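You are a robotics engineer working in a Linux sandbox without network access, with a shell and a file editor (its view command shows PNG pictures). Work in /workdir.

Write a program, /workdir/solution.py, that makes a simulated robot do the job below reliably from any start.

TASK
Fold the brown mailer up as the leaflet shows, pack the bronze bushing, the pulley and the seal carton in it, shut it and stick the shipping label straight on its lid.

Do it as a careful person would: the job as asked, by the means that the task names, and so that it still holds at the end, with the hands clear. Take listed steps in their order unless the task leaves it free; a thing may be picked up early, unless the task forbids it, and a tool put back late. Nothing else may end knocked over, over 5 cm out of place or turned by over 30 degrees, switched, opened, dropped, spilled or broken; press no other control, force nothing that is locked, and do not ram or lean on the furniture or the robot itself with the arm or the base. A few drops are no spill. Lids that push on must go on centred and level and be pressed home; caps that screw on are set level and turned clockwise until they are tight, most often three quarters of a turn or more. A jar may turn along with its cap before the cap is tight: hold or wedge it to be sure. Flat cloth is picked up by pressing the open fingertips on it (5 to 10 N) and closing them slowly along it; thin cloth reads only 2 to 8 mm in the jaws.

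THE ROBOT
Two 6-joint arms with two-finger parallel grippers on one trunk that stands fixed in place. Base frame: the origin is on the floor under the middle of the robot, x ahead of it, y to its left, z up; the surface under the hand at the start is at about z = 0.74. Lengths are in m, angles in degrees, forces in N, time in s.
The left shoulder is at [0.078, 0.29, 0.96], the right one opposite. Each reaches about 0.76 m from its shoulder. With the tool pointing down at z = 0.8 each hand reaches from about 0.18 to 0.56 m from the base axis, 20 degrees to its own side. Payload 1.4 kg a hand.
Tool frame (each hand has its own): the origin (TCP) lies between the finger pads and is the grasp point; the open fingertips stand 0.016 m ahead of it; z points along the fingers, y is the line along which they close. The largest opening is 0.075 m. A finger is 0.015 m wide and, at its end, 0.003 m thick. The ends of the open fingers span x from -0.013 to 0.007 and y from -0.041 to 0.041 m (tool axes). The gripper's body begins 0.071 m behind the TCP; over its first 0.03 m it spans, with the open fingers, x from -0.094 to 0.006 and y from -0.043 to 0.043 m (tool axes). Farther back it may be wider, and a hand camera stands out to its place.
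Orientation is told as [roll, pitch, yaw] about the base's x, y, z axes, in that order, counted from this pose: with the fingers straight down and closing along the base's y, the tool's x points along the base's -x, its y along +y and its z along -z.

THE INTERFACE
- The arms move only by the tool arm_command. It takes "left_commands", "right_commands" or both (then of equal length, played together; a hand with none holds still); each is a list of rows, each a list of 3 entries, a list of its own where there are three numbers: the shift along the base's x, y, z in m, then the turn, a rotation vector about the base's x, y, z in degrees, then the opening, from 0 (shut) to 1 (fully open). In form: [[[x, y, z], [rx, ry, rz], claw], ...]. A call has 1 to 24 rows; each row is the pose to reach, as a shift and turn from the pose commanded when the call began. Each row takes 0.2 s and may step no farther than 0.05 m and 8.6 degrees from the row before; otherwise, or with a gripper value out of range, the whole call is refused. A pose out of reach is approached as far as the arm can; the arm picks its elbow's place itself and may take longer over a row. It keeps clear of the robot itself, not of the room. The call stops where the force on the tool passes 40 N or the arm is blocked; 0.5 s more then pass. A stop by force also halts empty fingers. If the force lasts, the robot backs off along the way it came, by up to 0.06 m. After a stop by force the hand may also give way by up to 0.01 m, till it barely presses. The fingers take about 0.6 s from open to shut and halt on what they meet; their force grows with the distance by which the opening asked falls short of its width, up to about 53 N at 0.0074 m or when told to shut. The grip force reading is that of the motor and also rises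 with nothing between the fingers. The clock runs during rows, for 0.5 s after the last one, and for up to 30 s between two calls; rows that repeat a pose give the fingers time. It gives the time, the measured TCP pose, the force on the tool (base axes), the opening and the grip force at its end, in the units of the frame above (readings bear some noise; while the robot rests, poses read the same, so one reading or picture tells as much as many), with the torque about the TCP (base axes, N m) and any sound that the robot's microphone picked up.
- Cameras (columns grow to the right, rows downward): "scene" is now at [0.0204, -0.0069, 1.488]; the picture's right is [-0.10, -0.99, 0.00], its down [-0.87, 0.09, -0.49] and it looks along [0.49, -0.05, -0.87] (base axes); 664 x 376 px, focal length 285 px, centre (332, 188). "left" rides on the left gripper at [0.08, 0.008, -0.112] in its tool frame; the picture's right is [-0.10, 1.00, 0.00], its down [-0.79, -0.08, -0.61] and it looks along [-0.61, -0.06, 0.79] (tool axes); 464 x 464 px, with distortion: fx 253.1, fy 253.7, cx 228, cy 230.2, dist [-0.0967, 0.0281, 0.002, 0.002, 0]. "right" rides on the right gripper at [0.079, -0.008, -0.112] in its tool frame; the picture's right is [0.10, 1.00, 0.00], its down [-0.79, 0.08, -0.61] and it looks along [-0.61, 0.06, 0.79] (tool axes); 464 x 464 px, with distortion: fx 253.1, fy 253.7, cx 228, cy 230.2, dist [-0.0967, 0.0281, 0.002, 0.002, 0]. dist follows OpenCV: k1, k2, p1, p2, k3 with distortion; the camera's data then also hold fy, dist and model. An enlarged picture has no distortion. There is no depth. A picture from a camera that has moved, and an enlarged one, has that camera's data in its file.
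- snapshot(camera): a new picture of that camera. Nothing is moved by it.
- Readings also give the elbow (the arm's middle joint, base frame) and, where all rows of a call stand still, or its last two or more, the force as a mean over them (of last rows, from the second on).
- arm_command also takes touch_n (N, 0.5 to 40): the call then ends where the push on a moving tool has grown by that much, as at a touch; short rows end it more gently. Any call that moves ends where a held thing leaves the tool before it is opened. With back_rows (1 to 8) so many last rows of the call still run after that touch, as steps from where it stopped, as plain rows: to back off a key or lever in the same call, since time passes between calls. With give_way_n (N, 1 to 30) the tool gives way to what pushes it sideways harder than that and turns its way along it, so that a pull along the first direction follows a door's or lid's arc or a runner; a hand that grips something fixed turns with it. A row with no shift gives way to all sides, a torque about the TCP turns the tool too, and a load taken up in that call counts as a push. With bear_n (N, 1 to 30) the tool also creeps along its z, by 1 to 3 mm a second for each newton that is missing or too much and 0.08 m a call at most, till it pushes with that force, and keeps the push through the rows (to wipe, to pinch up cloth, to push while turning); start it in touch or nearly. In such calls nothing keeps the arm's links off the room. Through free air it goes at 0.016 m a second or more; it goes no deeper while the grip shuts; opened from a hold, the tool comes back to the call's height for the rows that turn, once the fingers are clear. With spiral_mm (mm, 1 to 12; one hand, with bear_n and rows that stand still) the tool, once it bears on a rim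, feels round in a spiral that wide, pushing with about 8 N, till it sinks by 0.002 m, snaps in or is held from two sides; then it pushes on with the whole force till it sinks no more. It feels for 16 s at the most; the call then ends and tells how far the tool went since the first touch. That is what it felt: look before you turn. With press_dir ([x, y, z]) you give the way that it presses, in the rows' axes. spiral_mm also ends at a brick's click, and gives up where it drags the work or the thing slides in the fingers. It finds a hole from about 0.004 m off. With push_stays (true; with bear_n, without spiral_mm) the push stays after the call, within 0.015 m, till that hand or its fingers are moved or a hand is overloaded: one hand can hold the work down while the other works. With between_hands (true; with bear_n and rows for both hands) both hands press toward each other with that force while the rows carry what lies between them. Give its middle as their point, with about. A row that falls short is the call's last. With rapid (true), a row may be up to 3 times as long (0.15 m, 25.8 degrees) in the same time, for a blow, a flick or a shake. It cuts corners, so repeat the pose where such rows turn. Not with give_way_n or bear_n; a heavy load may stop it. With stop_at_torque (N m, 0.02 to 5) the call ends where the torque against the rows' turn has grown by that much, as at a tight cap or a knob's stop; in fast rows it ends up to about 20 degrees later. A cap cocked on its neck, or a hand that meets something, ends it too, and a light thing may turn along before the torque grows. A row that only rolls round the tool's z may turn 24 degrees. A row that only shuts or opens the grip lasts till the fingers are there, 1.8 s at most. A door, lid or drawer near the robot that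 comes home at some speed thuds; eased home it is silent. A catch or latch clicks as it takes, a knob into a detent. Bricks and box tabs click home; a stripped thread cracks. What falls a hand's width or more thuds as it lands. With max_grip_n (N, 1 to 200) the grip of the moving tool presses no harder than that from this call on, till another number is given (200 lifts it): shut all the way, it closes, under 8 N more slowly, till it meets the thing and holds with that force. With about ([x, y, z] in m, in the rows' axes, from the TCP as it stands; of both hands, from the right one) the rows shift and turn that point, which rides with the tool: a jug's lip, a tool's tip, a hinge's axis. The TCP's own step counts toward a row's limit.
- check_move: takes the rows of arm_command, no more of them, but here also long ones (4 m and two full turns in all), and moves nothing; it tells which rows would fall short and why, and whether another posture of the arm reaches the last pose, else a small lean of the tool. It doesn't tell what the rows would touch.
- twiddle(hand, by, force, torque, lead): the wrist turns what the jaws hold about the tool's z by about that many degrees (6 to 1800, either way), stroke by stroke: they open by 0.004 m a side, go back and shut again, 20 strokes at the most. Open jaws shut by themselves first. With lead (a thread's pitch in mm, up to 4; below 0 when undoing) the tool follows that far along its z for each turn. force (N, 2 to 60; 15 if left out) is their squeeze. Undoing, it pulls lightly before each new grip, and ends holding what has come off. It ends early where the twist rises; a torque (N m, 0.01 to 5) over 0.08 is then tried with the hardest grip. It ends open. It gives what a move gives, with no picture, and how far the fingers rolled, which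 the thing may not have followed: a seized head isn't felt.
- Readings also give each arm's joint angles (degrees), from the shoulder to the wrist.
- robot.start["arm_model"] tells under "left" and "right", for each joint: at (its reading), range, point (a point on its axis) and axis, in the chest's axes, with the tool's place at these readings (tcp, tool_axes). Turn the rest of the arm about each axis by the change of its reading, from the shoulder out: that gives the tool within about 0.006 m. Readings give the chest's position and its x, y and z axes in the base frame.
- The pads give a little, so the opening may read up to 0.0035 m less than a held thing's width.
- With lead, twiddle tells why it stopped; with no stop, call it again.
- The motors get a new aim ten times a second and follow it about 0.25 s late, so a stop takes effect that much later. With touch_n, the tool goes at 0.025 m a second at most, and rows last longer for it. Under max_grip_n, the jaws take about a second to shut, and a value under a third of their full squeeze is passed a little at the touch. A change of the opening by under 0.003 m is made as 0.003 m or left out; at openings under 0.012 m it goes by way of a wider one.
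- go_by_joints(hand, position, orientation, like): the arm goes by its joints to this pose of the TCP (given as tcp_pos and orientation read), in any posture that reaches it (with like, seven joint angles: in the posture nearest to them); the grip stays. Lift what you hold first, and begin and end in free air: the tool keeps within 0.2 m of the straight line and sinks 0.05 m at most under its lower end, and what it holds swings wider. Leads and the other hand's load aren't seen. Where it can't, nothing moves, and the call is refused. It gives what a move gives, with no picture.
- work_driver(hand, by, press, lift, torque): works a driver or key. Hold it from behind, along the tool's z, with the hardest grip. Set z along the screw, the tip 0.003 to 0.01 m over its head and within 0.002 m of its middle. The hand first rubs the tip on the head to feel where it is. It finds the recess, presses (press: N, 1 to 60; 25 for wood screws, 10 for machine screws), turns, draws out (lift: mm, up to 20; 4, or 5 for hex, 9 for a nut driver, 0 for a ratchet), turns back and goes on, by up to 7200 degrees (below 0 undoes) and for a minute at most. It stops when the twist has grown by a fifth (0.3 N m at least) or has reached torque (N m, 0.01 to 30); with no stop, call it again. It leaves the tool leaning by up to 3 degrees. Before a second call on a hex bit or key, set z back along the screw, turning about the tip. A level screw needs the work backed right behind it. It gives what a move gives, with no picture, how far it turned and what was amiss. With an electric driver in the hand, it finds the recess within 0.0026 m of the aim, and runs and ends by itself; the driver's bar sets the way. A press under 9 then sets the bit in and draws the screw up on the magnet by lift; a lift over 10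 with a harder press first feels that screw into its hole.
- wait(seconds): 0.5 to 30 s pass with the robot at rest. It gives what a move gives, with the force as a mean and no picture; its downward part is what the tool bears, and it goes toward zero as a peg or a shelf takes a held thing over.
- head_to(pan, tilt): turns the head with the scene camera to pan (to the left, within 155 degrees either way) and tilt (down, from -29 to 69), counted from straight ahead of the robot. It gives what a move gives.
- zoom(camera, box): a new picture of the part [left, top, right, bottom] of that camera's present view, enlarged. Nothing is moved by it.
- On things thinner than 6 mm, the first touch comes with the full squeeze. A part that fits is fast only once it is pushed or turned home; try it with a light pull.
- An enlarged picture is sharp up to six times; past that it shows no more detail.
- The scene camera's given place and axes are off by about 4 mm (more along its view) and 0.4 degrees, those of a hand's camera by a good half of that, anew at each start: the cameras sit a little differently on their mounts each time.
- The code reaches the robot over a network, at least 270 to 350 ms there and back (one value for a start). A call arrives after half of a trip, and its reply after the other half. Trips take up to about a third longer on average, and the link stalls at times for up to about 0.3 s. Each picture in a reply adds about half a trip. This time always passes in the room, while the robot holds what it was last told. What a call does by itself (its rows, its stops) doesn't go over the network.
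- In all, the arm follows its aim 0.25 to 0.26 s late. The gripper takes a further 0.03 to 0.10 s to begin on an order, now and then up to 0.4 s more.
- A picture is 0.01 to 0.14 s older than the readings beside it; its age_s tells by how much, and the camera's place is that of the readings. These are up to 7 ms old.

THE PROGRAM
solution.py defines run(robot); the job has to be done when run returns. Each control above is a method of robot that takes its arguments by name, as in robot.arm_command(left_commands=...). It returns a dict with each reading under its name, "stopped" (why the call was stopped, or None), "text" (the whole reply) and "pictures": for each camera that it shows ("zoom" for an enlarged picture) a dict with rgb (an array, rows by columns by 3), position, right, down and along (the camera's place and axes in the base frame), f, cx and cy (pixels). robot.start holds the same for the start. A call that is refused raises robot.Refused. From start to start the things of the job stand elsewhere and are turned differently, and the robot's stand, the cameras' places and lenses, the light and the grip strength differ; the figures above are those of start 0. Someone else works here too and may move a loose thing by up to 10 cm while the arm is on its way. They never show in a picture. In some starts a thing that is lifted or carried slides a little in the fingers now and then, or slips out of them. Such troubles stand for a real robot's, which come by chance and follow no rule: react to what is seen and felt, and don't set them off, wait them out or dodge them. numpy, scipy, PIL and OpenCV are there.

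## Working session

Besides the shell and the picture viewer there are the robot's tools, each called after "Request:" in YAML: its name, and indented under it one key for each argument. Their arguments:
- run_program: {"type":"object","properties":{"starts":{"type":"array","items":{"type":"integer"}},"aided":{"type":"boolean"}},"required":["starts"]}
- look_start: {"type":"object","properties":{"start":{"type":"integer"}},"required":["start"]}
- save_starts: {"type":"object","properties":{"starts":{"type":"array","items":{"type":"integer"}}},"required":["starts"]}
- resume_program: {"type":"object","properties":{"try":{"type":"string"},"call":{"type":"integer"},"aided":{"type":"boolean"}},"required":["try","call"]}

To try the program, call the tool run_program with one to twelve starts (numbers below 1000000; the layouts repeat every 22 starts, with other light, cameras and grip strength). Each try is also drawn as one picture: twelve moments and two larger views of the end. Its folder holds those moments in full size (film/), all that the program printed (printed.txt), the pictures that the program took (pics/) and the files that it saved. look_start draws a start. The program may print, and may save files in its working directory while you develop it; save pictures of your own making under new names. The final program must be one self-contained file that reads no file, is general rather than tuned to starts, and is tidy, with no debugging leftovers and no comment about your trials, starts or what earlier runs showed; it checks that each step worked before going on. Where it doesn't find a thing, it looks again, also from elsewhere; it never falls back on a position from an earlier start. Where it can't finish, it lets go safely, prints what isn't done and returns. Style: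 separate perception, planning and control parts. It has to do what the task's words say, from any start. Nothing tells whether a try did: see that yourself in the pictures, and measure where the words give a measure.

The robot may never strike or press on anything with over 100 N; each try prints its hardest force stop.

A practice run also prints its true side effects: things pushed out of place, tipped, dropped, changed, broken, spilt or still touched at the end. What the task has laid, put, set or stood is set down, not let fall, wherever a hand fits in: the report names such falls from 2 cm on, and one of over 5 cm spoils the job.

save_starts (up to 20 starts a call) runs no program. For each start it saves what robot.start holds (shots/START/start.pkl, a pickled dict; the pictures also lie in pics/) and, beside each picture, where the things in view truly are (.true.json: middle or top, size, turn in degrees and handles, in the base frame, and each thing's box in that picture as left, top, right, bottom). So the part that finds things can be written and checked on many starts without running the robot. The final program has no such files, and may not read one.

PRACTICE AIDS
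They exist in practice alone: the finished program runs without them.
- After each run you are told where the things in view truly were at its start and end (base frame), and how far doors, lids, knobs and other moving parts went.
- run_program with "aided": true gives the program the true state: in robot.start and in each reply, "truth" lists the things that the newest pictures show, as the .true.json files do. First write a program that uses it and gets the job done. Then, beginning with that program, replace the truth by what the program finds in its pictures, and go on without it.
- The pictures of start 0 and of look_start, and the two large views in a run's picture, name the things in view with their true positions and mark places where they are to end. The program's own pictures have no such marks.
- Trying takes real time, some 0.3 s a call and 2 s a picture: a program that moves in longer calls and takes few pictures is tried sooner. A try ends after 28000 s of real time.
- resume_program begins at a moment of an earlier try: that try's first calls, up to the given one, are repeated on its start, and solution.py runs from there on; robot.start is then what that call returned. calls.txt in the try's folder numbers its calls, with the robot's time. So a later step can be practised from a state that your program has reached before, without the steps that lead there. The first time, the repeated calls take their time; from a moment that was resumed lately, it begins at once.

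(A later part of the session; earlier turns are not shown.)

```bash
cd /workdir && cat src/10_base.py src/20_arm.py
```

```text
"""Fold the mailer, pack it, shut it and label it."""
from typing import NamedTuple

import cv2
import numpy as np
from scipy.ndimage import map_coordinates
from scipy.optimize import minimize
from scipy.spatial.transform import Rotation

# ======================================================================================
# Geometry
# ======================================================================================

DEG = np.pi / 180
MM = 1e-3
TABLE_Z = 0.74
UP = np.array([0.0, 0.0, 1.0])
HANDS = ("left", "right")


class Failure(Exception):
    """A step of the job could not be done."""


def sin(degrees):
    return np.sin(degrees * DEG)


def cos(degrees):
    return np.cos(degrees * DEG)


def wrap(degrees):
    return (degrees + 180) % 360 - 180


def unit(vector):
    vector = np.array(vector, float)
    return vector / np.linalg.norm(vector)


def exp_rot(rotation_vector):
    return cv2.Rodrigues(np.array(rotation_vector, float))[0]


def log_rot(matrix):
    return Rotation.from_matrix(matrix).as_rotvec()


def turn(axis, degrees):
    return exp_rot(unit(axis) * degrees * DEG)


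def tool_axes(along, camera_side):
    """Axes of a tool whose fingers point along one direction, its camera toward another."""
    z = unit(along)
    x = unit(np.array(camera_side, float) - z * (z @ camera_side))
    return np.column_stack([x, np.cross(z, x), z])


def other(hand):
    return "right" if hand == "left" else "left"


# ======================================================================================
# The mailer: flat panels joined by creases
#
# Its own frame lies under the middle of the bottom: X to the right, Y toward the lid.
# ======================================================================================

CARD = 2.8 * MM
BOTTOM_X, BOTTOM_Y = 93.2, 51.7  # half sizes of the bottom, crease to crease, in mm


class Panel:
    def __init__(self, parent, pivot, axis, outline, mirror=(1, 1), slots=()):
        scale = np.array(mirror) * MM
        self.parent = parent
        self.pivot = np.r_[pivot * scale, CARD / 2]
        self.axis = np.array([axis[0] * mirror[1], axis[1] * mirror[0], 0.0])
        self.outline = np.array(outline) * scale
        self.slots = [np.array(slot) * scale for slot in slots]
        hull = cv2.convexHull((self.outline / MM).astype(np.float32))[:, 0] * MM
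        self.hull_normals = outward_normals(hull)
        self.hull_offsets = (self.hull_normals * hull).sum(1)

    def depth_inside(self, points):
        """How far points of the flat blank lie inside this panel (negative outside)."""
        return (self.hull_offsets - points @ self.hull_normals.T).min(-1)


def outward_normals(polygon):
    sides = np.roll(polygon, -1, 0) - polygon
    normals = sides[:, ::-1] * [1, -1] / np.linalg.norm(sides, axis=1)[:, None]
    return normals * np.sign((normals * (polygon - polygon.mean(0))).sum())


def symmetric(half, mirror=(-1, 1)):
    return list(half) + [(x * mirror[0], y * mirror[1]) for x, y in half[::-1]]


def make_panels():
    slots = [[(s * x, y) for x, y in symmetric([(85, 10.8), (89.7, 10.8)], (1, -1))] for s in (1, -1)]
    wall = [(91.2, 51.7), (91.2, 114.6)]
    notch = [(11, 114.6), (9.5, 109.1), (5.5, 105.1)]
    tuck = [(78, 214.2), (78, 249), (75, 260), (67, 268.5), (56, 271.8)]
    ear = [(90, 55), (134.5, 55), (138.3, 59), (138.3, 97), (114, 111.3), (90, 113.3)]
    wing = [(82, 117.7), (94, 119.5), (107, 127), (120.5, 138.7), (136.7, 159.5), (136.7, 189.5), (82, 208.6)]
    outer = symmetric([(93.2, 51.7), (99, 53.3), (157.7, 53.3)], (1, -1))
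    top = symmetric([(156.3, 49.2), (163, 49.2)], (1, -1))
    inner = symmetric([(163, 49.2), (225.6, 46.2)], (1, -1))
    along_x, along_y = (1, 0), (0, -1)
    panels = {
        "bottom": Panel(None, (0, 0), along_x, symmetric([(93.2, -51.7), (93.2, 51.7)]), slots=slots),
        "front wall": Panel("bottom", (0, 51.7), along_x, symmetric(wall + notch), (1, -1)),
        "back wall": Panel("bottom", (0, 51.7), along_x, symmetric(wall)),
        "lid": Panel("back wall", (0, 114.6), along_x, symmetric([(83.3, 114.6), (83.3, 215.3)])),
        "tuck flap": Panel("lid", (0, 214.2), along_x, symmetric(tuck)),
    }
    for side, s in (("left", -1), ("right", 1)):
        panels[side + " front ear"] = Panel("front wall", (90, 0), along_y, ear, (s, -1))
        panels[side + " back ear"] = Panel("back wall", (90, 0), along_y, ear, (s, 1))
        panels[side + " outer wall"] = Panel("bottom", (93.2, 0), along_y, outer, (s, 1))
        panels[side + " wall top"] = Panel(side + " outer wall", (156.3, 0), along_y, top, (s, 1))
        panels[side + " inner wall"] = Panel(side + " wall top", (163, 0), along_y, inner, (s, 1))
        panels[side + " lid wing"] = Panel("lid", (82, 0), along_y, wing, (s, 1))
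    return panels


PANELS = make_panels()
NAMES = list(PANELS)
CREASES = NAMES[1:]


def lineage(name):
    """The creases that move a panel."""
    return [] if name == "bottom" else lineage(PANELS[name].parent) + [name]


MOVED_BY = np.array([[crease in lineage(name) for crease in CREASES] for name in NAMES], float)


def sample_cut_edges(step=4 * MM):
    """Points on the cut edges of the flat blank: panel numbers, places, outward normals."""
    samples = []
    for number, (name, panel) in enumerate(PANELS.items()):
        joined = [p for n, p in PANELS.items() if p.parent == name or n == panel.parent]
        for polygon, sign in [(panel.outline, 1)] + [(slot, -1) for slot in panel.slots]:
            normals = sign * outward_normals(polygon)
            for a, b, normal in zip(polygon, np.roll(polygon, -1, 0), normals):
                count = int(np.linalg.norm(b - a) / step)
                for point in a + np.outer((np.arange(count) + 0.5) / max(count, 1), b - a):
                    if sign < 0 or all(p.depth_inside(point + normal * MM) < -0.3 * MM for p in joined):
                        samples.append((number, np.r_[point, CARD / 2], np.r_[normal, 0]))
    return [np.array(column) for column in zip(*samples)]


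EDGE_PANEL, EDGE_POINT, EDGE_NORMAL = sample_cut_edges()


class Mailer:
    """The mailer at one place with given fold angles."""

    def __init__(self, placement, angles):
        self.origin = np.array(placement[:3], float)
        self.yaw = wrap(placement[5] / DEG)
        self.axes = turn(UP, self.yaw)
        self.angles = dict(zip(CREASES, np.array(angles) / DEG))
        frames = {"bottom": (self.axes @ exp_rot([*placement[3:5], 0]), self.origin)}
        for name, angle in zip(CREASES, angles):
            panel = PANELS[name]
            rotation, shift = frames[panel.parent]
            fold = exp_rot(panel.axis * angle)
            frames[name] = (rotation @ fold, rotation @ (panel.pivot - fold @ panel.pivot) + shift)
        self.frames = frames
        self.rotations = np.array([frames[name][0] for name in NAMES])
        self.shifts = np.array([frames[name][1] for name in NAMES])

    def at(self, x, y, z):
        """A place given in mm in the mailer's frame."""
        return self.origin + self.axes @ [x * MM, y * MM, z * MM]

    def way(self, x, y, z):
        """A direction given in the mailer's frame."""
        return self.axes @ np.array([x, y, z], float)

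    def tool(self, wrist_side, camera_side):
        """Axes of a tool whose wrist and camera lie in these directions from its fingertips."""
        return tool_axes(-self.way(*wrist_side), self.way(*camera_side))

    def on_panel(self, name, x, y, z=0.0):
        """Where a place of the flat blank (in mm, z from the card's middle) is now."""
        rotation, shift = self.frames[name]
        return rotation @ [x * MM, y * MM, z * MM + CARD / 2] + shift

    def first_hit(self, eye, targets, skip=None):
        """For rays from the eye through the targets: the nearest panel and its distance (1 = target)."""
        nearest, hit = np.full(len(targets), np.inf), np.full(len(targets), -1)
        for number, name in enumerate(NAMES):
            rotation, shift = self.frames[name]
            start, rays = (eye - shift) @ rotation, (targets - eye) @ rotation
            face = CARD if start[2] > CARD / 2 else 0.0
            reach = (face - start[2]) / np.where(np.abs(rays[:, 2]) < 1e-9, 1e-9, rays[:, 2])
            inside = PANELS[name].depth_inside(start[:2] + reach[:, None] * rays[:, :2]) > 0
            closer = inside & (reach > 0) & (reach < nearest) & (number != skip)
            nearest[closer], hit[closer] = reach[closer], number
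        return hit, nearest


# ======================================================================================
# The arms: kinematics, errors of the readings, room taken up
# ======================================================================================

FINGERTIP = np.array([0.0, 0.0, 0.016])
JAW_SPAN = 0.075
HAND_CAMERA = np.array([0.08, 0.0, -0.112])
DOWN = np.diag([-1.0, 1.0, -1.0])
SERVO_STIFFNESS = np.array([80.0, 80.0, 80.0, 10.0, 10.0, 10.0])  # N m per radian
JOINT_FRICTION = np.array([0.2, 1.0, 0.7, 0.45, 0.5, 0.5]) * DEG  # lag of a moving joint
LOAD_FRICTION = np.array([0, 0, 0, 0.4, 0.3, 0]) * DEG  # more lag for each N m that it bears
WRIST_DELAY = np.array([0, 0, 0, 0.6, 0.6, 0.6])  # rows by which a joint trails the shoulder

# Balls (x, y, z, radius in mm, tool frame) that fill the hand's body and one finger.
HAND_BALLS = MM * np.array(
    [(x, y, -78, 14) for x in range(-85, 0, 16) for y in (-33, -11, 11, 33)]
    + [(-44, 0, z, 31) for z in (-100, -125, -150, -175)]
    + [(x, 0, -120, 10) for x in (10, 30, 50)]
    + [(80, 0, -118, 20)]
)
FINGER_BALLS = MM * np.array(
    [(1.5, 1.5, 12, 4), (0, 4, 0, 7), (-12, 5, -8, 6), (0, 7, -20, 8), (-25, 7, -20, 7)]
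    + [(0, 11, -42, 10), (-25, 11, -42, 10), (-48, 11, -42, 10), (-70, 13, -56, 10), (-88, 13, -58, 8)]
)


class Chain:
    """The six joints of one arm."""

    def __init__(self, hand):
        self.side = 1 if hand == "left" else -1
        y, mirror = 0.3 * self.side, -self.side
        self.base = np.array([0.06, y, TABLE_Z])
        self.zero = np.radians([0, 0, 90, 90, 90, 0])
        self.limits = np.radians([[-148, 173], [-88, 118], [2, 175], [-88, 88], [2, 178], [-118, 118]])
        self.points = np.array(
            [[0.06, y, 0.919], [0.08, y, 0.96], [0.08, y, 1.224], [0.325, y, 1.284], [0.3645, y, 1.21], [0.325, y, 1.1747]]
        )
        self.axes = np.array([[0, 0, mirror], [0, 1, 0], [0, 1, 0], [0, 1, 0], [-mirror, 0, 0], [0, 0, -mirror]], float)
        self.tcp = np.array([0.281, y, 1.0436])

    def forward(self, joints):
        """TCP, tool axes, and a point and the direction of each joint's axis."""
        rotation, shift, points, axes = np.eye(3), np.zeros(3), [], []
        for point, axis, angle in zip(self.points, self.axes, joints - self.zero):
            points.append(rotation @ point + shift)
            axes.append(rotation @ axis)
            step = exp_rot(axis * angle)
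            rotation, shift = rotation @ step, rotation @ (point - step @ point) + shift
        return rotation @ self.tcp + shift, rotation @ DOWN, np.array(points), np.array(axes)

    def tip(self, joints):
        tcp, rotation = self.forward(joints)[:2]
        return tcp + rotation @ FINGERTIP, rotation

    def solve(self, tip, rotation, seed=None):
        """Joint angles that put the fingertips' middle at a pose, or None."""
        if seed is None:
            reach = tip - 0.19 * rotation[:, 2] - self.base
            seed = np.array([-self.side * np.arctan2(reach[1], reach[0]), 0.7, 1.1, 0.9, np.pi / 2, 0.0])
        joints, target = seed.copy(), tip - rotation @ FINGERTIP
        for _ in range(60):
            tcp, now, points, axes = self.forward(joints)
            error = np.r_[target - tcp, 0.2 * log_rot(rotation @ now.T)]
            if np.linalg.norm(error) < 2e-5:
                return joints
            jacobian = np.vstack([np.cross(axes, tcp - points).T, 0.2 * axes.T])
            step = jacobian.T @ np.linalg.solve(jacobian @ jacobian.T + 2e-5 * np.eye(6), error)
            joints = np.clip(joints + step * min(1, 0.3 / np.abs(step).max()), *self.limits.T)
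        return joints if np.linalg.norm(error) < 5e-4 else None

    def margin(self, joints):
        """Degrees left to the nearest joint limit."""
        return min((joints - self.limits[:, 0]).min(), (self.limits[:, 1] - joints).min()) / DEG

    def weight_torques(self, joints):
        tcp, rotation, points, axes = self.forward(joints)
        centres = [points[1:3].mean(0), points[2:4].mean(0), points[4], points[5], tcp - rotation @ [0.04, 0, 0.09]]
        masses = np.array([1.3, 1.0, 0.45, 0.35, 0.7])
        torques = np.zeros(6)
        for j in range(1, 6):
            lever = masses[j - 1:] @ (np.array(centres[j - 1:]) - points[j])
            torques[j] = 9.81 * (axes[j][1] * lever[0] - axes[j][0] * lever[1])
        return torques

    def tip_slopes(self, joints):
        """The fingertips' shift for each joint's turn, one row a joint."""
        tcp, rotation, points, axes = self.forward(joints)
        return np.cross(axes, tcp + rotation @ FINGERTIP - points)

    def push_torques(self, joints, force):
        return self.tip_slopes(joints) @ force

    def friction(self, joints):
        return JOINT_FRICTION + LOAD_FRICTION * np.abs(self.weight_torques(joints))

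    def balls(self, joints, width):
        """Balls (x, y, z, radius) that fill the arm: fingers first, then the hand and the links."""
        tcp, rotation, points, axes = self.forward(joints)
        finger = FINGER_BALLS + [0, width / 2, 0, 0]
        hand = np.vstack([finger, finger * [1, -1, 1, 1], HAND_BALLS])
        parts = [np.c_[hand[:, :3] @ rotation.T + tcp, hand[:, 3]]]
        wrist = points[4] + axes[4] * (axes[4] @ (points[5] - points[4]))
        for a, b, radius, count in (
            (points[4], wrist, 0.04, 3), (points[3], points[4], 0.042, 3),
            (points[2], points[3], 0.045, 8), (points[1], points[2], 0.045, 6),
        ):
            parts.append(np.c_[np.linspace(a, b, count), np.full(count, radius)])
        return np.vstack(parts)


CHAINS = {hand: Chain(hand) for hand in HANDS}


def gap_between(balls, others):
    distances = np.linalg.norm(balls[:, None, :3] - others[:, :3], axis=2)
    return (distances - balls[:, 3:] - others[:, 3]).min()
```

```bash
cd /workdir && cat src/30_belief.py src/35_edges.py
```

```text
# ======================================================================================
# Perception: one estimate of the mailer, the cameras and the arms' reading errors
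# ======================================================================================


class Camera:
    def __init__(self, picture, position, axes):
        self.picture, self.position, self.axes = picture, position, axes
        self.height, self.width = picture["rgb"].shape[:2]

    def project(self, points):
        local = (points - self.position) @ self.axes
        depth = np.maximum(local[..., 2], 1e-3)
        x, y = local[..., 0] / depth, local[..., 1] / depth
        if "dist" in self.picture:
            k1, k2, p1, p2, _ = self.picture["dist"]
            r2 = np.minimum(x * x + y * y, 2.5)
            gain = 1 + k1 * r2 + k2 * r2 * r2
            x, y = (x * gain + 2 * p1 * x * y + p2 * (r2 + 2 * x * x),
                    y * gain + p1 * (r2 + 2 * y * y) + 2 * p2 * x * y)
        f = self.picture["f"]
        return np.stack([self.picture["cx"] + f * x, self.picture["cy"] + self.picture.get("fy", f) * y], -1)

    def shows(self, pixels, border=3):
        return ((pixels >= border) & (pixels <= [self.width - 1 - border, self.height - 1 - border])).all(-1)

    def moved(self, twist, centre):
        rotation = exp_rot(twist[:3])
        return Camera(self.picture, rotation @ (self.position - centre) + centre + twist[3:], rotation @ self.axes)


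class View:
    """A picture with the arms' readings at that moment."""

    def __init__(self, name, picture, joints, widths):
        self.name, self.picture, self.joints, self.widths = name, picture, joints, widths
        self.position = np.array(picture["position"], float)
        axes = np.column_stack([picture["right"], picture["down"], picture["along"]])
        self.axes = Rotation.from_matrix(axes).as_matrix()
        logs = np.log(cv2.GaussianBlur(picture["rgb"].astype(np.float32), (0, 0), 0.6) + 4)
        self.light = logs[..., 1]
        self.warmth = cv2.GaussianBlur(logs[..., 0] - logs[..., 2], (0, 0), 1.0)
        self.redness = cv2.GaussianBlur(logs[..., 0] - logs[..., 1], (0, 0), 0.8)


def read(image, pixels):
    return map_coordinates(image, [pixels[..., 1], pixels[..., 0]], order=1, mode="nearest")


PLACEMENT, ANGLES, SCENE_MOUNT = slice(0, 6), slice(6, 22), slice(22, 28)
OFFSETS = {"left": slice(28, 34), "right": slice(46, 52)}
FLEX = {"left": slice(34, 40), "right": slice(52, 58)}
HAND_MOUNT = {"left": slice(40, 46), "right": slice(58, 64)}
BASE_SHIFT = {"left": slice(64, 67), "right": slice(67, 70)}
STATE_SIZE = 70


class Belief:
    """Mean and covariance of the mailer's place and folds, the camera mounts and the joints' errors."""

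    def __init__(self):
        self.mean, spread = np.zeros(STATE_SIZE), np.zeros(STATE_SIZE)
        self.mean[2] = TABLE_Z
        spread[PLACEMENT] = [0.01, 0.01, 0.1 * MM, 0.03 * DEG, 0.03 * DEG, 3 * DEG]
        spread[ANGLES] = 0.05 * DEG
        spread[SCENE_MOUNT] = [0.4 * DEG] * 3 + [5 * MM] * 3
        for hand in HANDS:
            spread[OFFSETS[hand]] = 2.5 * DEG
            self.mean[FLEX[hand]] = np.array([0.08, 0.08, 0.08, 0.3, 0.3, 0.3]) * DEG
            spread[FLEX[hand]] = np.array([0.01, 0.08, 0.1, 0.25, 0.2, 0.01]) * DEG
            spread[HAND_MOUNT[hand]] = [0.25 * DEG] * 3 + [2.5 * MM] * 3
            spread[BASE_SHIFT[hand]] = 6 * MM
        self.cov = np.diag(spread ** 2)
        self.card_warmth = {}

    def mailer(self, state=None):
        state = self.mean if state is None else state
        return Mailer(state[PLACEMENT], state[ANGLES])

    def loosen(self, index, spread, value=None):
        """Forget what was known of one number."""
        self.cov[index, :] = self.cov[:, index] = 0
        self.cov[index, index] = spread ** 2
        if value is not None:
            self.mean[index] = value

    def expect_place(self, shift, degrees, centre=None, yaw=None):
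        for axis in (0, 1):
            self.loosen(axis, shift, None if centre is None else centre[axis])
        self.loosen(5, degrees * DEG, None if yaw is None else yaw * DEG)

    def expect_fold(self, crease, spread, angle=None):
        self.loosen(ANGLES.start + CREASES.index(crease), spread * DEG, None if angle is None else angle * DEG)

    def joint_errors(self, hand, joints, state=None):
        """True joint angles less those read, for an arm that bears only its own weight."""
        state = self.mean if state is None else state
        return state[OFFSETS[hand]] + state[FLEX[hand]] * CHAINS[hand].weight_torques(joints)

    def camera(self, view, state=None, play=np.zeros(6)):
        """The true camera of a view, and how its turn and shift depend on the state and the joints' play."""
        state = self.mean if state is None else state
        slopes = np.zeros((6, STATE_SIZE))
        if view.name == "scene":
            slopes[:, SCENE_MOUNT] = np.eye(6)
            camera = Camera(view.picture, view.position, view.axes)
            return camera.moved(state[SCENE_MOUNT] + 0.1 * play, view.position), slopes, 0.1 * np.eye(6)
        chain, joints = CHAINS[view.name], view.joints[view.name]
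        read_tcp, read_axes = chain.forward(joints)[:2]
        tcp, axes, points, joint_axes = chain.forward(joints + self.joint_errors(view.name, joints, state) + play)
        mount = state[HAND_MOUNT[view.name]]
        position = tcp + axes @ (read_axes.T @ (view.position - read_tcp) + mount[3:])
        by_joint = np.vstack([joint_axes.T, np.cross(joint_axes, position - points).T])
        slopes[:, OFFSETS[view.name]] = by_joint
        slopes[:, FLEX[view.name]] = by_joint * chain.weight_torques(joints)
        slopes[:, HAND_MOUNT[view.name]] = np.kron(np.eye(2), axes)
        slopes[3:, BASE_SHIFT[view.name]] = np.eye(3)
        position = position + state[BASE_SHIFT[view.name]]
        return Camera(view.picture, position, axes @ exp_rot(mount[:3]) @ read_axes.T @ view.axes), slopes, by_joint

    def robot_balls(self, view, state=None):
        state = self.mean if state is None else state
        return np.vstack([
            CHAINS[hand].balls(joints + self.joint_errors(hand, joints, state), view.widths[hand])
            + np.r_[state[BASE_SHIFT[hand]], 0]
            for hand, joints in view.joints.items()
        ])


JOINT_PLAY = np.array([0.12, 0.12, 0.15, 0.2, 0.2, 0.25]) * DEG


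def hidden_by_balls(eye, points, balls, margin):
    """Which points have one of the balls in front of them."""
    balls = balls[np.linalg.norm(balls[:, :3] - eye, axis=1) > balls[:, 3] + 0.035]
    rays = points - eye
    lengths = np.linalg.norm(rays, axis=1)[:, None]
    centres = balls[:, :3] - eye
    along = (rays / lengths) @ centres.T
    across = (centres ** 2).sum(1) - along ** 2
    return ((across < (balls[:, 3] + margin) ** 2) & (along > 0) & (along < lengths + balls[:, 3])).any(1)


class Outline:
    """The cut edges of the mailer that a camera should see."""

    def __init__(self, mailer, camera, balls=None):
        rotations = mailer.rotations[EDGE_PANEL]
        points = np.einsum("nij,nj->ni", rotations, EDGE_POINT) + mailer.shifts[EDGE_PANEL]
        outward = np.einsum("nij,nj->ni", rotations, EDGE_NORMAL)
        faces = rotations[:, :, 2]
        to_eye = camera.position - points
        distances = np.linalg.norm(to_eye, axis=1)
        facing = (faces * to_eye).sum(1) / distances
        points = points + faces * np.sign(facing)[:, None] * CARD / 2
        pixels = camera.project(points)
        keep = camera.shows(pixels, 5) & (np.abs(facing) > 0.12) & ((points - camera.position) @ camera.axes[:, 2] > 0.03)
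        keep[keep] = mailer.first_hit(camera.position, (points - outward * MM)[keep], EDGE_PANEL[keep])[1] > 1 - 2 * MM / distances[keep]
        if balls is not None:
            keep[keep] = ~hidden_by_balls(camera.position, points[keep], balls, 2 * MM)
        self.panels, self.points, self.pixels = EDGE_PANEL[keep], points[keep], pixels[keep]
        outward, faces = outward[keep], faces[keep]
        self.outward = outward
        tangents = camera.project(self.points + np.cross(outward, faces) * MM) - self.pixels
        normals = tangents[:, ::-1] * [1, -1] / np.linalg.norm(tangents, axis=1)[:, None]
        inward = camera.project(self.points - outward * MM) - self.pixels
        self.normals = -normals * np.sign((inward * normals).sum(1))[:, None]
        self.scale = camera.picture["f"] / distances[keep]  # pixels per metre
        self.gradients = np.stack(
            [((camera.project(self.points + step) - self.pixels) * self.normals).sum(1) / MM for step in np.eye(3) * MM], 1
        )

    def slopes(self, mailer, camera, camera_slopes, play_slopes):
        """How far each edge moves outward in the picture with the state and with the joints' play."""
        by_twist = -np.c_[np.cross(self.points - camera.position, self.gradients), self.gradients]
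        slopes = by_twist @ camera_slopes
        slopes[:, :3] += self.gradients
        slopes[:, 3:6] += np.cross(self.points - mailer.origin, self.gradients) @ mailer.axes
        for column, name in enumerate(CREASES):
            rotation, shift = mailer.frames[name]
            pivot, axis = rotation @ PANELS[name].pivot + shift, rotation @ PANELS[name].axis
            swing = np.cross(self.points - pivot, self.gradients) @ axis
            slopes[:, ANGLES.start + column] = swing * MOVED_BY[self.panels, column]
        return slopes, by_twist @ play_slopes


def find_edges(view, outline, reach, card_warmth, candidates=3):
    """Offsets (pixels, outward) and strengths of the likeliest card edges near each predicted one."""
    half = 3
    spacing = np.maximum(0.5, reach * outline.scale / 14)[:, None]
    steps = np.arange(-14 - half, 15 + half)
    pixels = outline.pixels[:, None] + (steps * spacing)[..., None] * outline.normals[:, None]
    sideways = (outline.normals[:, ::-1] * [1, -1] * (1.2 * MM * outline.scale)[:, None])[:, None]
    light, warmth = (
        sum(read(image, pixels + k * sideways) for k in (-1, 0, 1)) / 3 for image in (view.light, view.warmth)
    )
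    count = len(steps) - 2 * half
    inside = sum(light[:, k:k + count] for k in range(half)) / half
    outside = sum(light[:, half + 1 + k:half + 1 + k + count] for k in range(half)) / half
    strength = inside - outside
    warm = warmth > card_warmth - 0.22
    strength *= warm[:, :count] & warm[:, -count:]
    peaks = (strength[:, 1:-1] >= strength[:, :-2]) & (strength[:, 1:-1] > strength[:, 2:]) & (strength[:, 1:-1] > 0.08)
    ranked = np.argsort(-np.where(peaks, strength[:, 1:-1], 0), axis=1)[:, :candidates]
    before, at, after = (np.take_along_axis(strength, ranked + k, 1) for k in range(3))
    offsets = (ranked + 1 - 14 + 0.5 * (before - after) / np.minimum(before - 2 * at + after, -1e-6)) * spacing
    found = np.take_along_axis(peaks, ranked, 1)
    return np.where(found, offsets, 1e3), np.where(found, at, 0)


def fit_edges(belief, views, start=None, reaches=(8, 5, 3, 2)):
    """Fit the mailer's edges to the views. Returns the new mean and covariance and how well each panel matched."""
    size = STATE_SIZE + 6 * len(views)
    prior = np.r_[belief.mean, np.zeros(size - STATE_SIZE)]
    information = np.diag(np.r_[np.zeros(STATE_SIZE), np.tile(JOINT_PLAY ** -2, len(views))])
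    information[:STATE_SIZE, :STATE_SIZE] = np.linalg.inv(belief.cov)
    state = prior.copy()
    if start is not None:
        state[:len(start)] = start
    for reach in reaches:
        mailer, blocks = belief.mailer(state), []
        for number, view in enumerate(views):
            play = slice(STATE_SIZE + 6 * number, STATE_SIZE + 6 * number + 6)
            camera, camera_slopes, play_slopes = belief.camera(view, state, state[play])
            outline = Outline(mailer, camera, belief.robot_balls(view, state))
            slopes = np.zeros((len(outline.points), size))
            slopes[:, :STATE_SIZE], slopes[:, play] = outline.slopes(mailer, camera, camera_slopes, play_slopes)
            offsets, strengths = find_edges(view, outline, reach * MM, belief.card_warmth[view.name])
            noise = np.hypot(0.4, 0.3 * MM * outline.scale)
            blocks.append((slopes, offsets, strengths, noise, reach * MM * outline.scale, outline.panels))
        slopes, offsets, strengths, noise, window, panels = (np.concatenate(part) for part in zip(*blocks))
        step, rows = np.zeros(size), np.arange(len(noise))
        for share in (0.6, 0.45, 0.3, 0.22, 0.16, 0.12):
            width = np.maximum(1.5 * noise, share * window)[:, None]
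            misses = offsets - (slopes @ step)[:, None]
            support = np.minimum(strengths / 0.25, 1) / (1 + (misses / width) ** 2) ** 2
            best = support.argmax(1)
            weights = 0.25 * support[rows, best] / np.maximum(noise, 0.5 * width[:, 0]) ** 2
            total = information + (slopes.T * weights) @ slopes
            step = np.linalg.solve(total, information @ (prior - state) + slopes.T @ (weights * offsets[rows, best]))
        state += step
    matched = np.abs(misses[rows, best]) < 2.5 * noise
    matches = {name: (int(matched[panels == n].sum()), int((panels == n).sum())) for n, name in enumerate(NAMES)}
    return state[:STATE_SIZE], np.linalg.inv(total)[:STATE_SIZE, :STATE_SIZE], matches


def match_share(matches, names=NAMES):
    matched, seen = np.sum([matches[name] for name in names], axis=0)
    return matched / max(seen, 1)


def card_contrast(view):
    """A picture that is 1 on what looks like card, -1 on the table and 0 on what has no warm colour."""
    warm = view.warmth > np.percentile(view.warmth, 85) - 0.33
    warm = cv2.erode(warm.astype(np.uint8), np.ones((3, 3))) > 0
    levels = np.clip(np.exp(view.light[warm]), 0, 255).astype(np.uint8)
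    threshold = np.log(cv2.threshold(levels, 0, 255, cv2.THRESH_OTSU)[0] + 1)
    contrast = np.where(warm, np.clip((view.light - threshold) / 0.15, -1, 1), 0).astype(np.float32)
    return contrast, float(np.median(view.warmth[contrast > 0.9]))


def flat_rim():
    """Points and normals of the flat blank's outer rim."""
    beyond = EDGE_POINT[:, :2] + 6 * MM * EDGE_NORMAL[:, :2]
    free = np.all([panel.depth_inside(beyond) < 0 for panel in PANELS.values()], axis=0)
    return EDGE_POINT[free], EDGE_NORMAL[free]


RIM_POINT, RIM_NORMAL = flat_rim()


def search_flat_blank(belief, view):
    """Middle, yaw and score (1 at best) of the flat blank, sought over the whole table."""
    cell, low = 4 * MM, np.array([-0.05, -0.6])
    grid = np.stack(np.meshgrid(np.arange(250), np.arange(300), indexing="ij"), -1) * cell + low
    camera = belief.camera(view)[0]
    pixels = camera.project(np.dstack([grid, np.full(grid.shape[:2], TABLE_Z + CARD)]))
    contrast, belief.card_warmth[view.name] = card_contrast(view)
    top_view = cv2.GaussianBlur(read(contrast, pixels) * camera.shows(pixels), (0, 0), 1.0).astype(np.float32)
    best = (-1, None, None)
    for yaw in range(-180, 180, 3):
        kernel = np.zeros((151, 151), np.float32)
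        for depth, sign in ((-7 * MM, 1), (7 * MM, -1)):
            cells = np.round((RIM_POINT + depth * RIM_NORMAL) @ turn(UP, yaw).T / cell).astype(int) + 75
            np.add.at(kernel, (cells[:, 0], cells[:, 1]), sign / (2 * len(cells)))
        scores = cv2.filter2D(top_view, -1, kernel, borderType=cv2.BORDER_CONSTANT)
        index = np.unravel_index(scores.argmax(), scores.shape)
        if scores[index] > best[0]:
            best = (float(scores[index]), grid[index], yaw)
    return best


def align_hand_view(belief, view):
    """A state under which a hand camera's picture of the flat blank roughly fits."""
    contrast, belief.card_warmth[view.name] = card_contrast(view)
    mailer = belief.mailer()
    camera, slopes, _ = belief.camera(view)
    spread = slopes @ belief.cov @ slopes.T + np.diag([0.2 * DEG] * 3 + [MM] * 3) ** 2
    root = np.linalg.cholesky(spread)
    points, normals = RIM_POINT @ mailer.axes.T + mailer.origin, RIM_NORMAL @ mailer.axes.T
    error = np.zeros(6)
    for blur, depth in ((10, 15 * MM), (5, 8 * MM), (2, 4 * MM)):
        image = cv2.GaussianBlur(contrast, (0, 0), blur)

        def cost(guess):
            moved = camera.moved(root @ guess, camera.position)
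            inner, outer = moved.project(points - depth * normals), moved.project(points + depth * normals)
            seen = moved.shows(inner) & moved.shows(outer)
            return 0.003 * guess @ guess - np.mean((read(image, inner) - read(image, outer)) * seen)

        error = minimize(cost, error, method="BFGS", options=dict(eps=0.02, maxiter=40)).x
    return belief.mean + belief.cov @ slopes.T @ np.linalg.solve(spread, root @ error)
```

```bash
cd /workdir && cat src/50_rig.py src/55_eyes.py src/60_plans.py src/70_steps.py
```

```text
# ======================================================================================
# Control: moving the fingertips to true poses with soft arms
# ======================================================================================

NO_PUSH = np.zeros(3)
ROWS_PER_CALL = 24


class Stopped(Failure):
    """The robot ended a move early."""


class Aim(NamedTuple):
    """A waypoint of the fingertips' middle. What is None stays as it was; a push must be repeated."""
    tip: np.ndarray = None
    axes: np.ndarray = None
    width: float = None
    push: np.ndarray = NO_PUSH


class Row(NamedTuple):
    """One step of an arm: the joint readings wanted and the command that brings them about."""
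    wanted: np.ndarray
    command: np.ndarray
    width: float
    push: np.ndarray
    sliding: np.ndarray  # which way each joint last slid, -1 to 1


class Arm:
    def __init__(self, hand, belief, reply):
        self.hand, self.chain, self.belief = hand, CHAINS[hand], belief
        self.read(reply)
        self.row = Row(self.joints, self.joints, min(self.width, JAW_SPAN), NO_PUSH, np.zeros(6))

    def read(self, reply):
        self.joints = np.delete(reply[self.hand + "_joint angles"], 2) * DEG
        self.width = reply[self.hand + "_gripper_width"]
        self.force = np.array(reply[self.hand + "_contact_force"])

    def stay_here(self):
        self.row = Row(self.joints, self.joints, self.row.width, NO_PUSH, np.zeros(6))

    def errors(self, joints, push):
        """True joint angles less those read, while the fingertips push with a force."""
        bending = self.belief.mean[FLEX[self.hand]] * self.chain.push_torques(joints, push)
        return self.belief.joint_errors(self.hand, joints) - bending

    def pose_at(self, joints, push=NO_PUSH):
        tip, axes = self.chain.tip(joints + self.errors(joints, push))
        return tip + self.belief.mean[BASE_SHIFT[self.hand]], axes

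    def pose(self):
        """Where the fingertips are."""
        return self.pose_at(self.joints, self.row.push)

    def aim(self):
        """Where the fingertips were last sent."""
        return Aim(*self.pose_at(self.row.wanted, self.row.push), self.row.width, self.row.push)

    def joints_for(self, tip, axes, push=NO_PUSH, seed=None):
        """The joint readings at which the fingertips truly have a pose, or None."""
        true = self.chain.solve(tip - self.belief.mean[BASE_SHIFT[self.hand]], axes, seed)
        return None if true is None else true - self.errors(true - self.errors(true, push), push)

    def row_after(self, last, wanted, width, push):
        sliding = np.clip(last.sliding + (wanted - last.wanted) / (0.25 * DEG), -1, 1)
        command = wanted + sliding * self.chain.friction(wanted) + self.chain.push_torques(wanted, push) / SERVO_STIFFNESS
        return Row(wanted, command, width, push, sliding)

    def line(self, last, start, end, count):
        """Rows along a straight line between two aims."""
        rows, swing = [], log_rot(end.axes @ start.axes.T)
        for share in np.arange(1, count + 1) / count:
            tip, push = start.tip + share * (end.tip - start.tip), start.push + share * (end.push - start.push)
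            wanted = self.joints_for(tip, exp_rot(share * swing) @ start.axes, push, last.wanted)
            if wanted is None:
                raise Failure(f"the {self.hand} hand cannot reach {np.round(tip, 3)}")
            last = self.row_after(last, wanted, start.width + share * (end.width - start.width), push)
            rows.append(last)
        return rows

    def sweep(self, last, wanted, width):
        """Rows along a straight line of the joints."""
        first, count = last, int(np.abs(wanted - last.wanted).max() / (6 * DEG)) + 1
        rows = []
        for share in np.arange(1, count + 1) / count:
            last = self.row_after(last, first.wanted + share * (wanted - first.wanted), width, NO_PUSH)
            rows.append(last)
        return rows

    def miss(self):
        """From the fingertips to their aim, along the tool's axes."""
        tip, axes = self.pose()
        return (self.aim().tip - tip) @ axes

    def correction(self):
        """A row that takes out, with the wrist, what the sticking of the joints has left across the tool."""
        row, change = self.row, np.zeros(6)
        slopes = self.chain.tip_slopes(self.joints)[3:5] @ self.pose()[1][:, :2]
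        change[3:5] = np.linalg.solve(slopes @ slopes.T + 1e-4 * np.eye(2), slopes @ self.miss()[:2])
        moved = np.abs(change) > 0.15 * DEG
        onward = moved & (change * row.sliding > 0)
        command = np.where(onward, row.command + change, row.command)
        command = np.where(moved & ~onward, self.joints + change + np.sign(change) * self.chain.friction(self.joints), command)
        return row._replace(command=command, sliding=np.where(moved, np.sign(change), row.sliding))

    def step_between(self, first, second):
        """The shift and turn (degrees) of the commanded TCP from one row to another."""
        (start, start_axes), (end, end_axes) = (self.chain.forward(row.command)[:2] for row in (first, second))
        return end - start, log_rot(end_axes @ start_axes.T) / DEG


class Rig:
    """The robot's controls, in true poses."""

    def __init__(self, robot, belief):
        self.robot = robot
        self.arms = {hand: Arm(hand, belief, robot.start) for hand in HANDS}

    def take(self, reply):
        for arm in self.arms.values():
            arm.read(reply)
        return reply

    def play(self, rows, hold=0, **options):
        """Run rows for one or both hands, then rest for some more."""
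        count = max(map(len, rows.values())) + hold
        padded = [self.led(hand_rows + hand_rows[-1:] * (count - len(hand_rows))) for hand_rows in rows.values()]
        arms = [self.arms[hand] for hand in rows]
        steps = self.shortened(arms, zip(*padded))
        for first in range(0, len(steps), ROWS_PER_CALL):
            part = steps[first:first + ROWS_PER_CALL]
            commands = {
                arm.hand + "_commands": [
                    [*(v.tolist() for v in arm.step_between(arm.row, row)), float(np.clip(row.width / JAW_SPAN, 0, 1))]
                    for row in arm_rows
                ]
                for arm, arm_rows in zip(arms, zip(*part))
            }
            reply = self.take(self.robot.arm_command(**commands, **options))
            for arm, row in zip(arms, part[-1]):
                arm.row = row
            trouble = reply["stopped"] or next((f"{key}: {reply[key]}" for key in reply if "reach" in key), None)
            if trouble:
                for arm in arms:
                    arm.stay_here()
                raise Stopped(trouble)
        return reply

    @staticmethod
    def led(rows):
        """The same rows with the slow wrist joints commanded a little early."""
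        return [a._replace(command=a.command + WRIST_DELAY * (b.wanted - a.wanted)) for a, b in zip(rows, rows[1:] + rows[-1:])]

    @staticmethod
    def shortened(arms, steps):
        """The same steps, with those divided that are longer than the robot allows."""
        result, last = [], [arm.row for arm in arms]
        for step in steps:
            sizes = [arm.step_between(a, b) for arm, a, b in zip(arms, last, step)]
            count = 1 + int(max(max(np.linalg.norm(shift) / 0.046, np.linalg.norm(swing) / 8.0) for shift, swing in sizes))
            for share in np.arange(1, count + 1) / count:
                result.append([b._replace(command=a.command + share * (b.command - a.command)) for a, b in zip(last, step)])
            last = step
        return result

    def move_together(self, paths, step=20 * MM, spin=5.0, hold=0, **options):
        """Lead the hands through equally many aims, in straight lines of at most step and spin a row."""
        starts = {hand: self.arms[hand].aim() for hand in paths}
        rows = {hand: [self.arms[hand].row] for hand in paths}
        for aims in zip(*paths.values()):
            ends, count = {}, 1
            for (hand, start), aim in zip(starts.items(), aims):
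                end = ends[hand] = Aim(*(old if new is None else new for old, new in zip(start, aim)))
                count = max(count, np.linalg.norm(end.tip - start.tip) / step, np.linalg.norm(end.push - start.push) / 4,
                            np.linalg.norm(log_rot(end.axes @ start.axes.T)) / DEG / spin)
            for hand in paths:
                rows[hand] += self.arms[hand].line(rows[hand][-1], starts[hand], ends[hand], int(np.ceil(count - 0.01)))
            starts = ends
        return self.play({hand: rows[hand][1:] for hand in paths}, hold, **options)

    def move(self, hand, *aims, **options):
        return self.move_together({hand: aims}, **options)

    def swing(self, goals, hold=0):
        """Take hands through free air to far-off aims, joint by joint."""
        rows = {}
        for hand, aim in goals.items():
            arm = self.arms[hand]
            wanted = arm.joints_for(aim.tip, aim.axes)
            if wanted is None:
                raise Failure(f"the {hand} hand cannot reach {np.round(aim.tip, 3)}")
            rows[hand] = arm.sweep(arm.row, wanted, arm.row.width if aim.width is None else aim.width)
        self.play(rows, hold)

    def settle(self, *hands, within=1.2 * MM, tries=3):
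        """Work hands that hang free closer to their aims."""
        for _ in range(tries):
            arms = [self.arms[hand] for hand in hands]
            rows = {arm.hand: [arm.correction()] for arm in arms if np.linalg.norm(arm.miss()[:2]) > within}
            if not rows:
                return
            self.play(rows, hold=1)

    def view(self, name, box=None):
        """A new picture of a camera, or of a part of its field."""
        if box is None:
            picture = self.robot.snapshot(camera=name)["pictures"][name]
        else:
            picture = self.robot.zoom(camera=name, box=[int(round(side)) for side in box])["pictures"]["zoom"]
        return View(name, picture, {hand: arm.joints for hand, arm in self.arms.items()},
                    {hand: arm.width for hand, arm in self.arms.items()})

    def turn_head(self, pan, tilt):
        self.take(self.robot.head_to(pan=pan, tilt=tilt))


# ======================================================================================
# Perception in action: taking the pictures that the estimate needs
# ======================================================================================


class Eyes:
    def __init__(self, rig, belief):
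        self.rig, self.belief = rig, belief
        self.overview = None

    def survey(self, pan=0.0, tilt=56.0):
        self.rig.turn_head(pan, tilt)
        self.overview = self.rig.view("scene")
        return self.overview

    def close_view(self, place, radius):
        """An enlarged picture of the scene round a place."""
        camera = self.belief.camera(self.overview)[0]
        size = np.array([camera.width, camera.height])
        half = min(camera.picture["f"] * radius / np.linalg.norm(place - camera.position), camera.height / 2)
        middle = np.clip(camera.project(place), half, size - half)
        return self.rig.view("scene", np.r_[middle - half, middle + half])

    def update(self, views, start=None, reaches=(8, 5, 3, 2)):
        """Take views into the estimate if the mailer's edges fit them. Returns the share that fitted."""
        mean, cov, matches = fit_edges(self.belief, views, start, reaches)
        if match_share(matches) > 0.6:
            self.belief.mean, self.belief.cov = mean, cov
        return match_share(matches)

    def find_flat_blank(self, near):
        view = self.close_view(near, 0.27)
        _, centre, yaw = search_flat_blank(self.belief, view)
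        self.belief.expect_place(0.02, 5, centre, yaw)
        return self.update([view]) > 0.6

    def calibrate_with(self, hand):
        view = self.rig.view(hand)
        return self.update([view], align_hand_view(self.belief, view), (5, 3, 2)) > 0.6


# ======================================================================================
# Planning
# ======================================================================================


def rest_aim(hand, width=0.0):
    """Out of the scene camera's way."""
    side = CHAINS[hand].side
    return Aim(np.array([0.26, 0.50 * side, 0.96]), turn(UP, 20 * side) @ DOWN, width)


def ready_aim(hand, width=0.0):
    return Aim(np.array([0.30, 0.32 * CHAINS[hand].side, 0.95]), DOWN, width)


def leaning(toward, lean, camera_side):
    """Axes of a tool whose wrist leans from the vertical toward a level direction."""
    level = unit([toward[0], toward[1], 0])
    return turn(np.cross(UP, level), lean) @ tool_axes(-UP, unit([camera_side[0], camera_side[1], 0]))


def free_sweep(arm, start, end, other_balls):
    """Whether an arm keeps off the other one and off whatever may stand on the table between two postures."""
    for joints in np.linspace(start, end, 8):
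        balls = arm.chain.balls(joints, 0.0)
        floor = TABLE_Z + np.where(balls[:, 1] < -0.04, 0.11, 0.05)
        if (balls[:, 2] - balls[:, 3] < floor).any() or balls[:, 0].max() > 0.64 or gap_between(balls, other_balls) < 0.05:
            return False
    return True


def calibration_aims(arm, other_arm, mailer, count):
    """Poses from which a hand's camera sees the flat blank, with the joints set as differently as may be."""
    random, options = np.random.default_rng(0), []
    other_balls = other_arm.chain.balls(other_arm.joints, other_arm.width)
    for _ in range(400):
        axes = leaning(random.normal(size=2), random.uniform(0, 55), random.normal(size=2))
        gaze = axes @ [-0.61, 0, 0.79]
        tip = mailer.at(0, 25, 0) - random.uniform(0.22, 0.36) * gaze + axes @ (FINGERTIP - HAND_CAMERA)
        joints = arm.joints_for(tip, axes) if gaze[2] < -0.6 and tip[2] > TABLE_Z + 0.06 else None
        if joints is not None and arm.chain.margin(joints) > 8 and free_sweep(arm, arm.joints, joints, other_balls):
            options.append((joints, Aim(tip, axes)))
    visited, aims = [arm.joints], []
    while options and len(aims) < count:
        novelty = [min(np.linalg.norm((joints - seen) * [1, 1, 1, 1, 1.5, 0.5]) for seen in visited) for joints, _ in options]
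        joints, aim = options.pop(int(np.argmax(novelty)))
        if free_sweep(arm, visited[-1], joints, other_balls):
            visited.append(joints)
            aims.append(aim)
    return aims


TURNING_POINT = np.array([0.0, 35.0, 0.0])  # the middle of the flat blank's outline, in mm


def slide_paths(mailer, spots, middle, yaw, force):
    """Aims with which two fingertips pressed on spots of the card carry its turning point to a place and yaw."""
    start, swing = mailer.at(*TURNING_POINT), wrap(yaw - mailer.yaw)
    shift = np.r_[middle - start[:2], 0]
    count = max(2, int(abs(swing) / 10) + 1)
    paths = {}
    for hand, spot in spots.items():
        tips = np.array([start + share * shift + turn(UP, share * swing) @ (spot - start) for share in np.linspace(0, 1, count + 1)])
        to_base = CHAINS[hand].base - tips.mean(0)
        reach = np.linalg.norm((tips - CHAINS[hand].base)[:, :2], axis=1).max()
        axes = leaning(to_base, np.interp(reach, [0.42, 0.62], [10, 42]), to_base)
        drags = np.gradient(tips, axis=0)
        drags = 0.3 * force * drags / np.maximum(np.linalg.norm(drags, axis=1), 2 * MM)[:, None]
        paths[hand] = [Aim(tip, axes, 0.0, drag - force * UP) for tip, drag in zip(tips, drags)]
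    return paths


# ======================================================================================
# The job, step by step
# ======================================================================================


class Job:
    def __init__(self, robot):
        self.belief = Belief()
        self.rig = Rig(robot, self.belief)
        self.eyes = Eyes(self.rig, self.belief)

    @property
    def mailer(self):
        return self.belief.mailer()

    def get_bearings(self):
        self.rig.swing({hand: rest_aim(hand) for hand in HANDS})
        _, centre, _ = search_flat_blank(self.belief, self.eyes.survey())
        if not self.eyes.find_flat_blank(np.r_[centre, TABLE_Z]):
            raise Failure("the flat mailer was not found")
        for hand in HANDS:
            self.rig.swing({hand: ready_aim(hand)})
            for aim in calibration_aims(self.rig.arms[hand], self.rig.arms[other(hand)], self.mailer, 6):
                self.rig.swing({hand: aim}, hold=3)
                self.eyes.calibrate_with(hand)
            self.rig.swing({hand: ready_aim(hand)})
            self.rig.swing({hand: rest_aim(hand)})

    def slide(self, middle, yaw, force=6.0):
        mailer = self.mailer
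        pivot = mailer.at(*TURNING_POINT + [0, 0, CARD / MM])
        across = turn(UP, -wrap(yaw - mailer.yaw) / 2) @ [0, 0.1, 0]
        paths = slide_paths(mailer, {"left": pivot + across, "right": pivot - across}, middle, yaw, force)
        rig = self.rig
        rig.swing({hand: Aim(path[0].tip + 0.1 * UP, path[0].axes, 0.0) for hand, path in paths.items()})
        rig.move_together({hand: [Aim(path[0].tip + 0.012 * UP)] for hand, path in paths.items()})
        rig.move_together({hand: [Aim(path[0].tip), Aim(push=-force * UP)] for hand, path in paths.items()}, step=5 * MM, hold=1)
        rig.move_together(paths, step=12 * MM, hold=1)
        rig.move_together({hand: [Aim(push=-force * UP), Aim(), Aim(path[-1].tip + 0.1 * UP)] for hand, path in paths.items()})
        rig.swing({hand: ready_aim(hand) for hand in HANDS})
        self.eyes.find_flat_blank(np.r_[middle, TABLE_Z])
```

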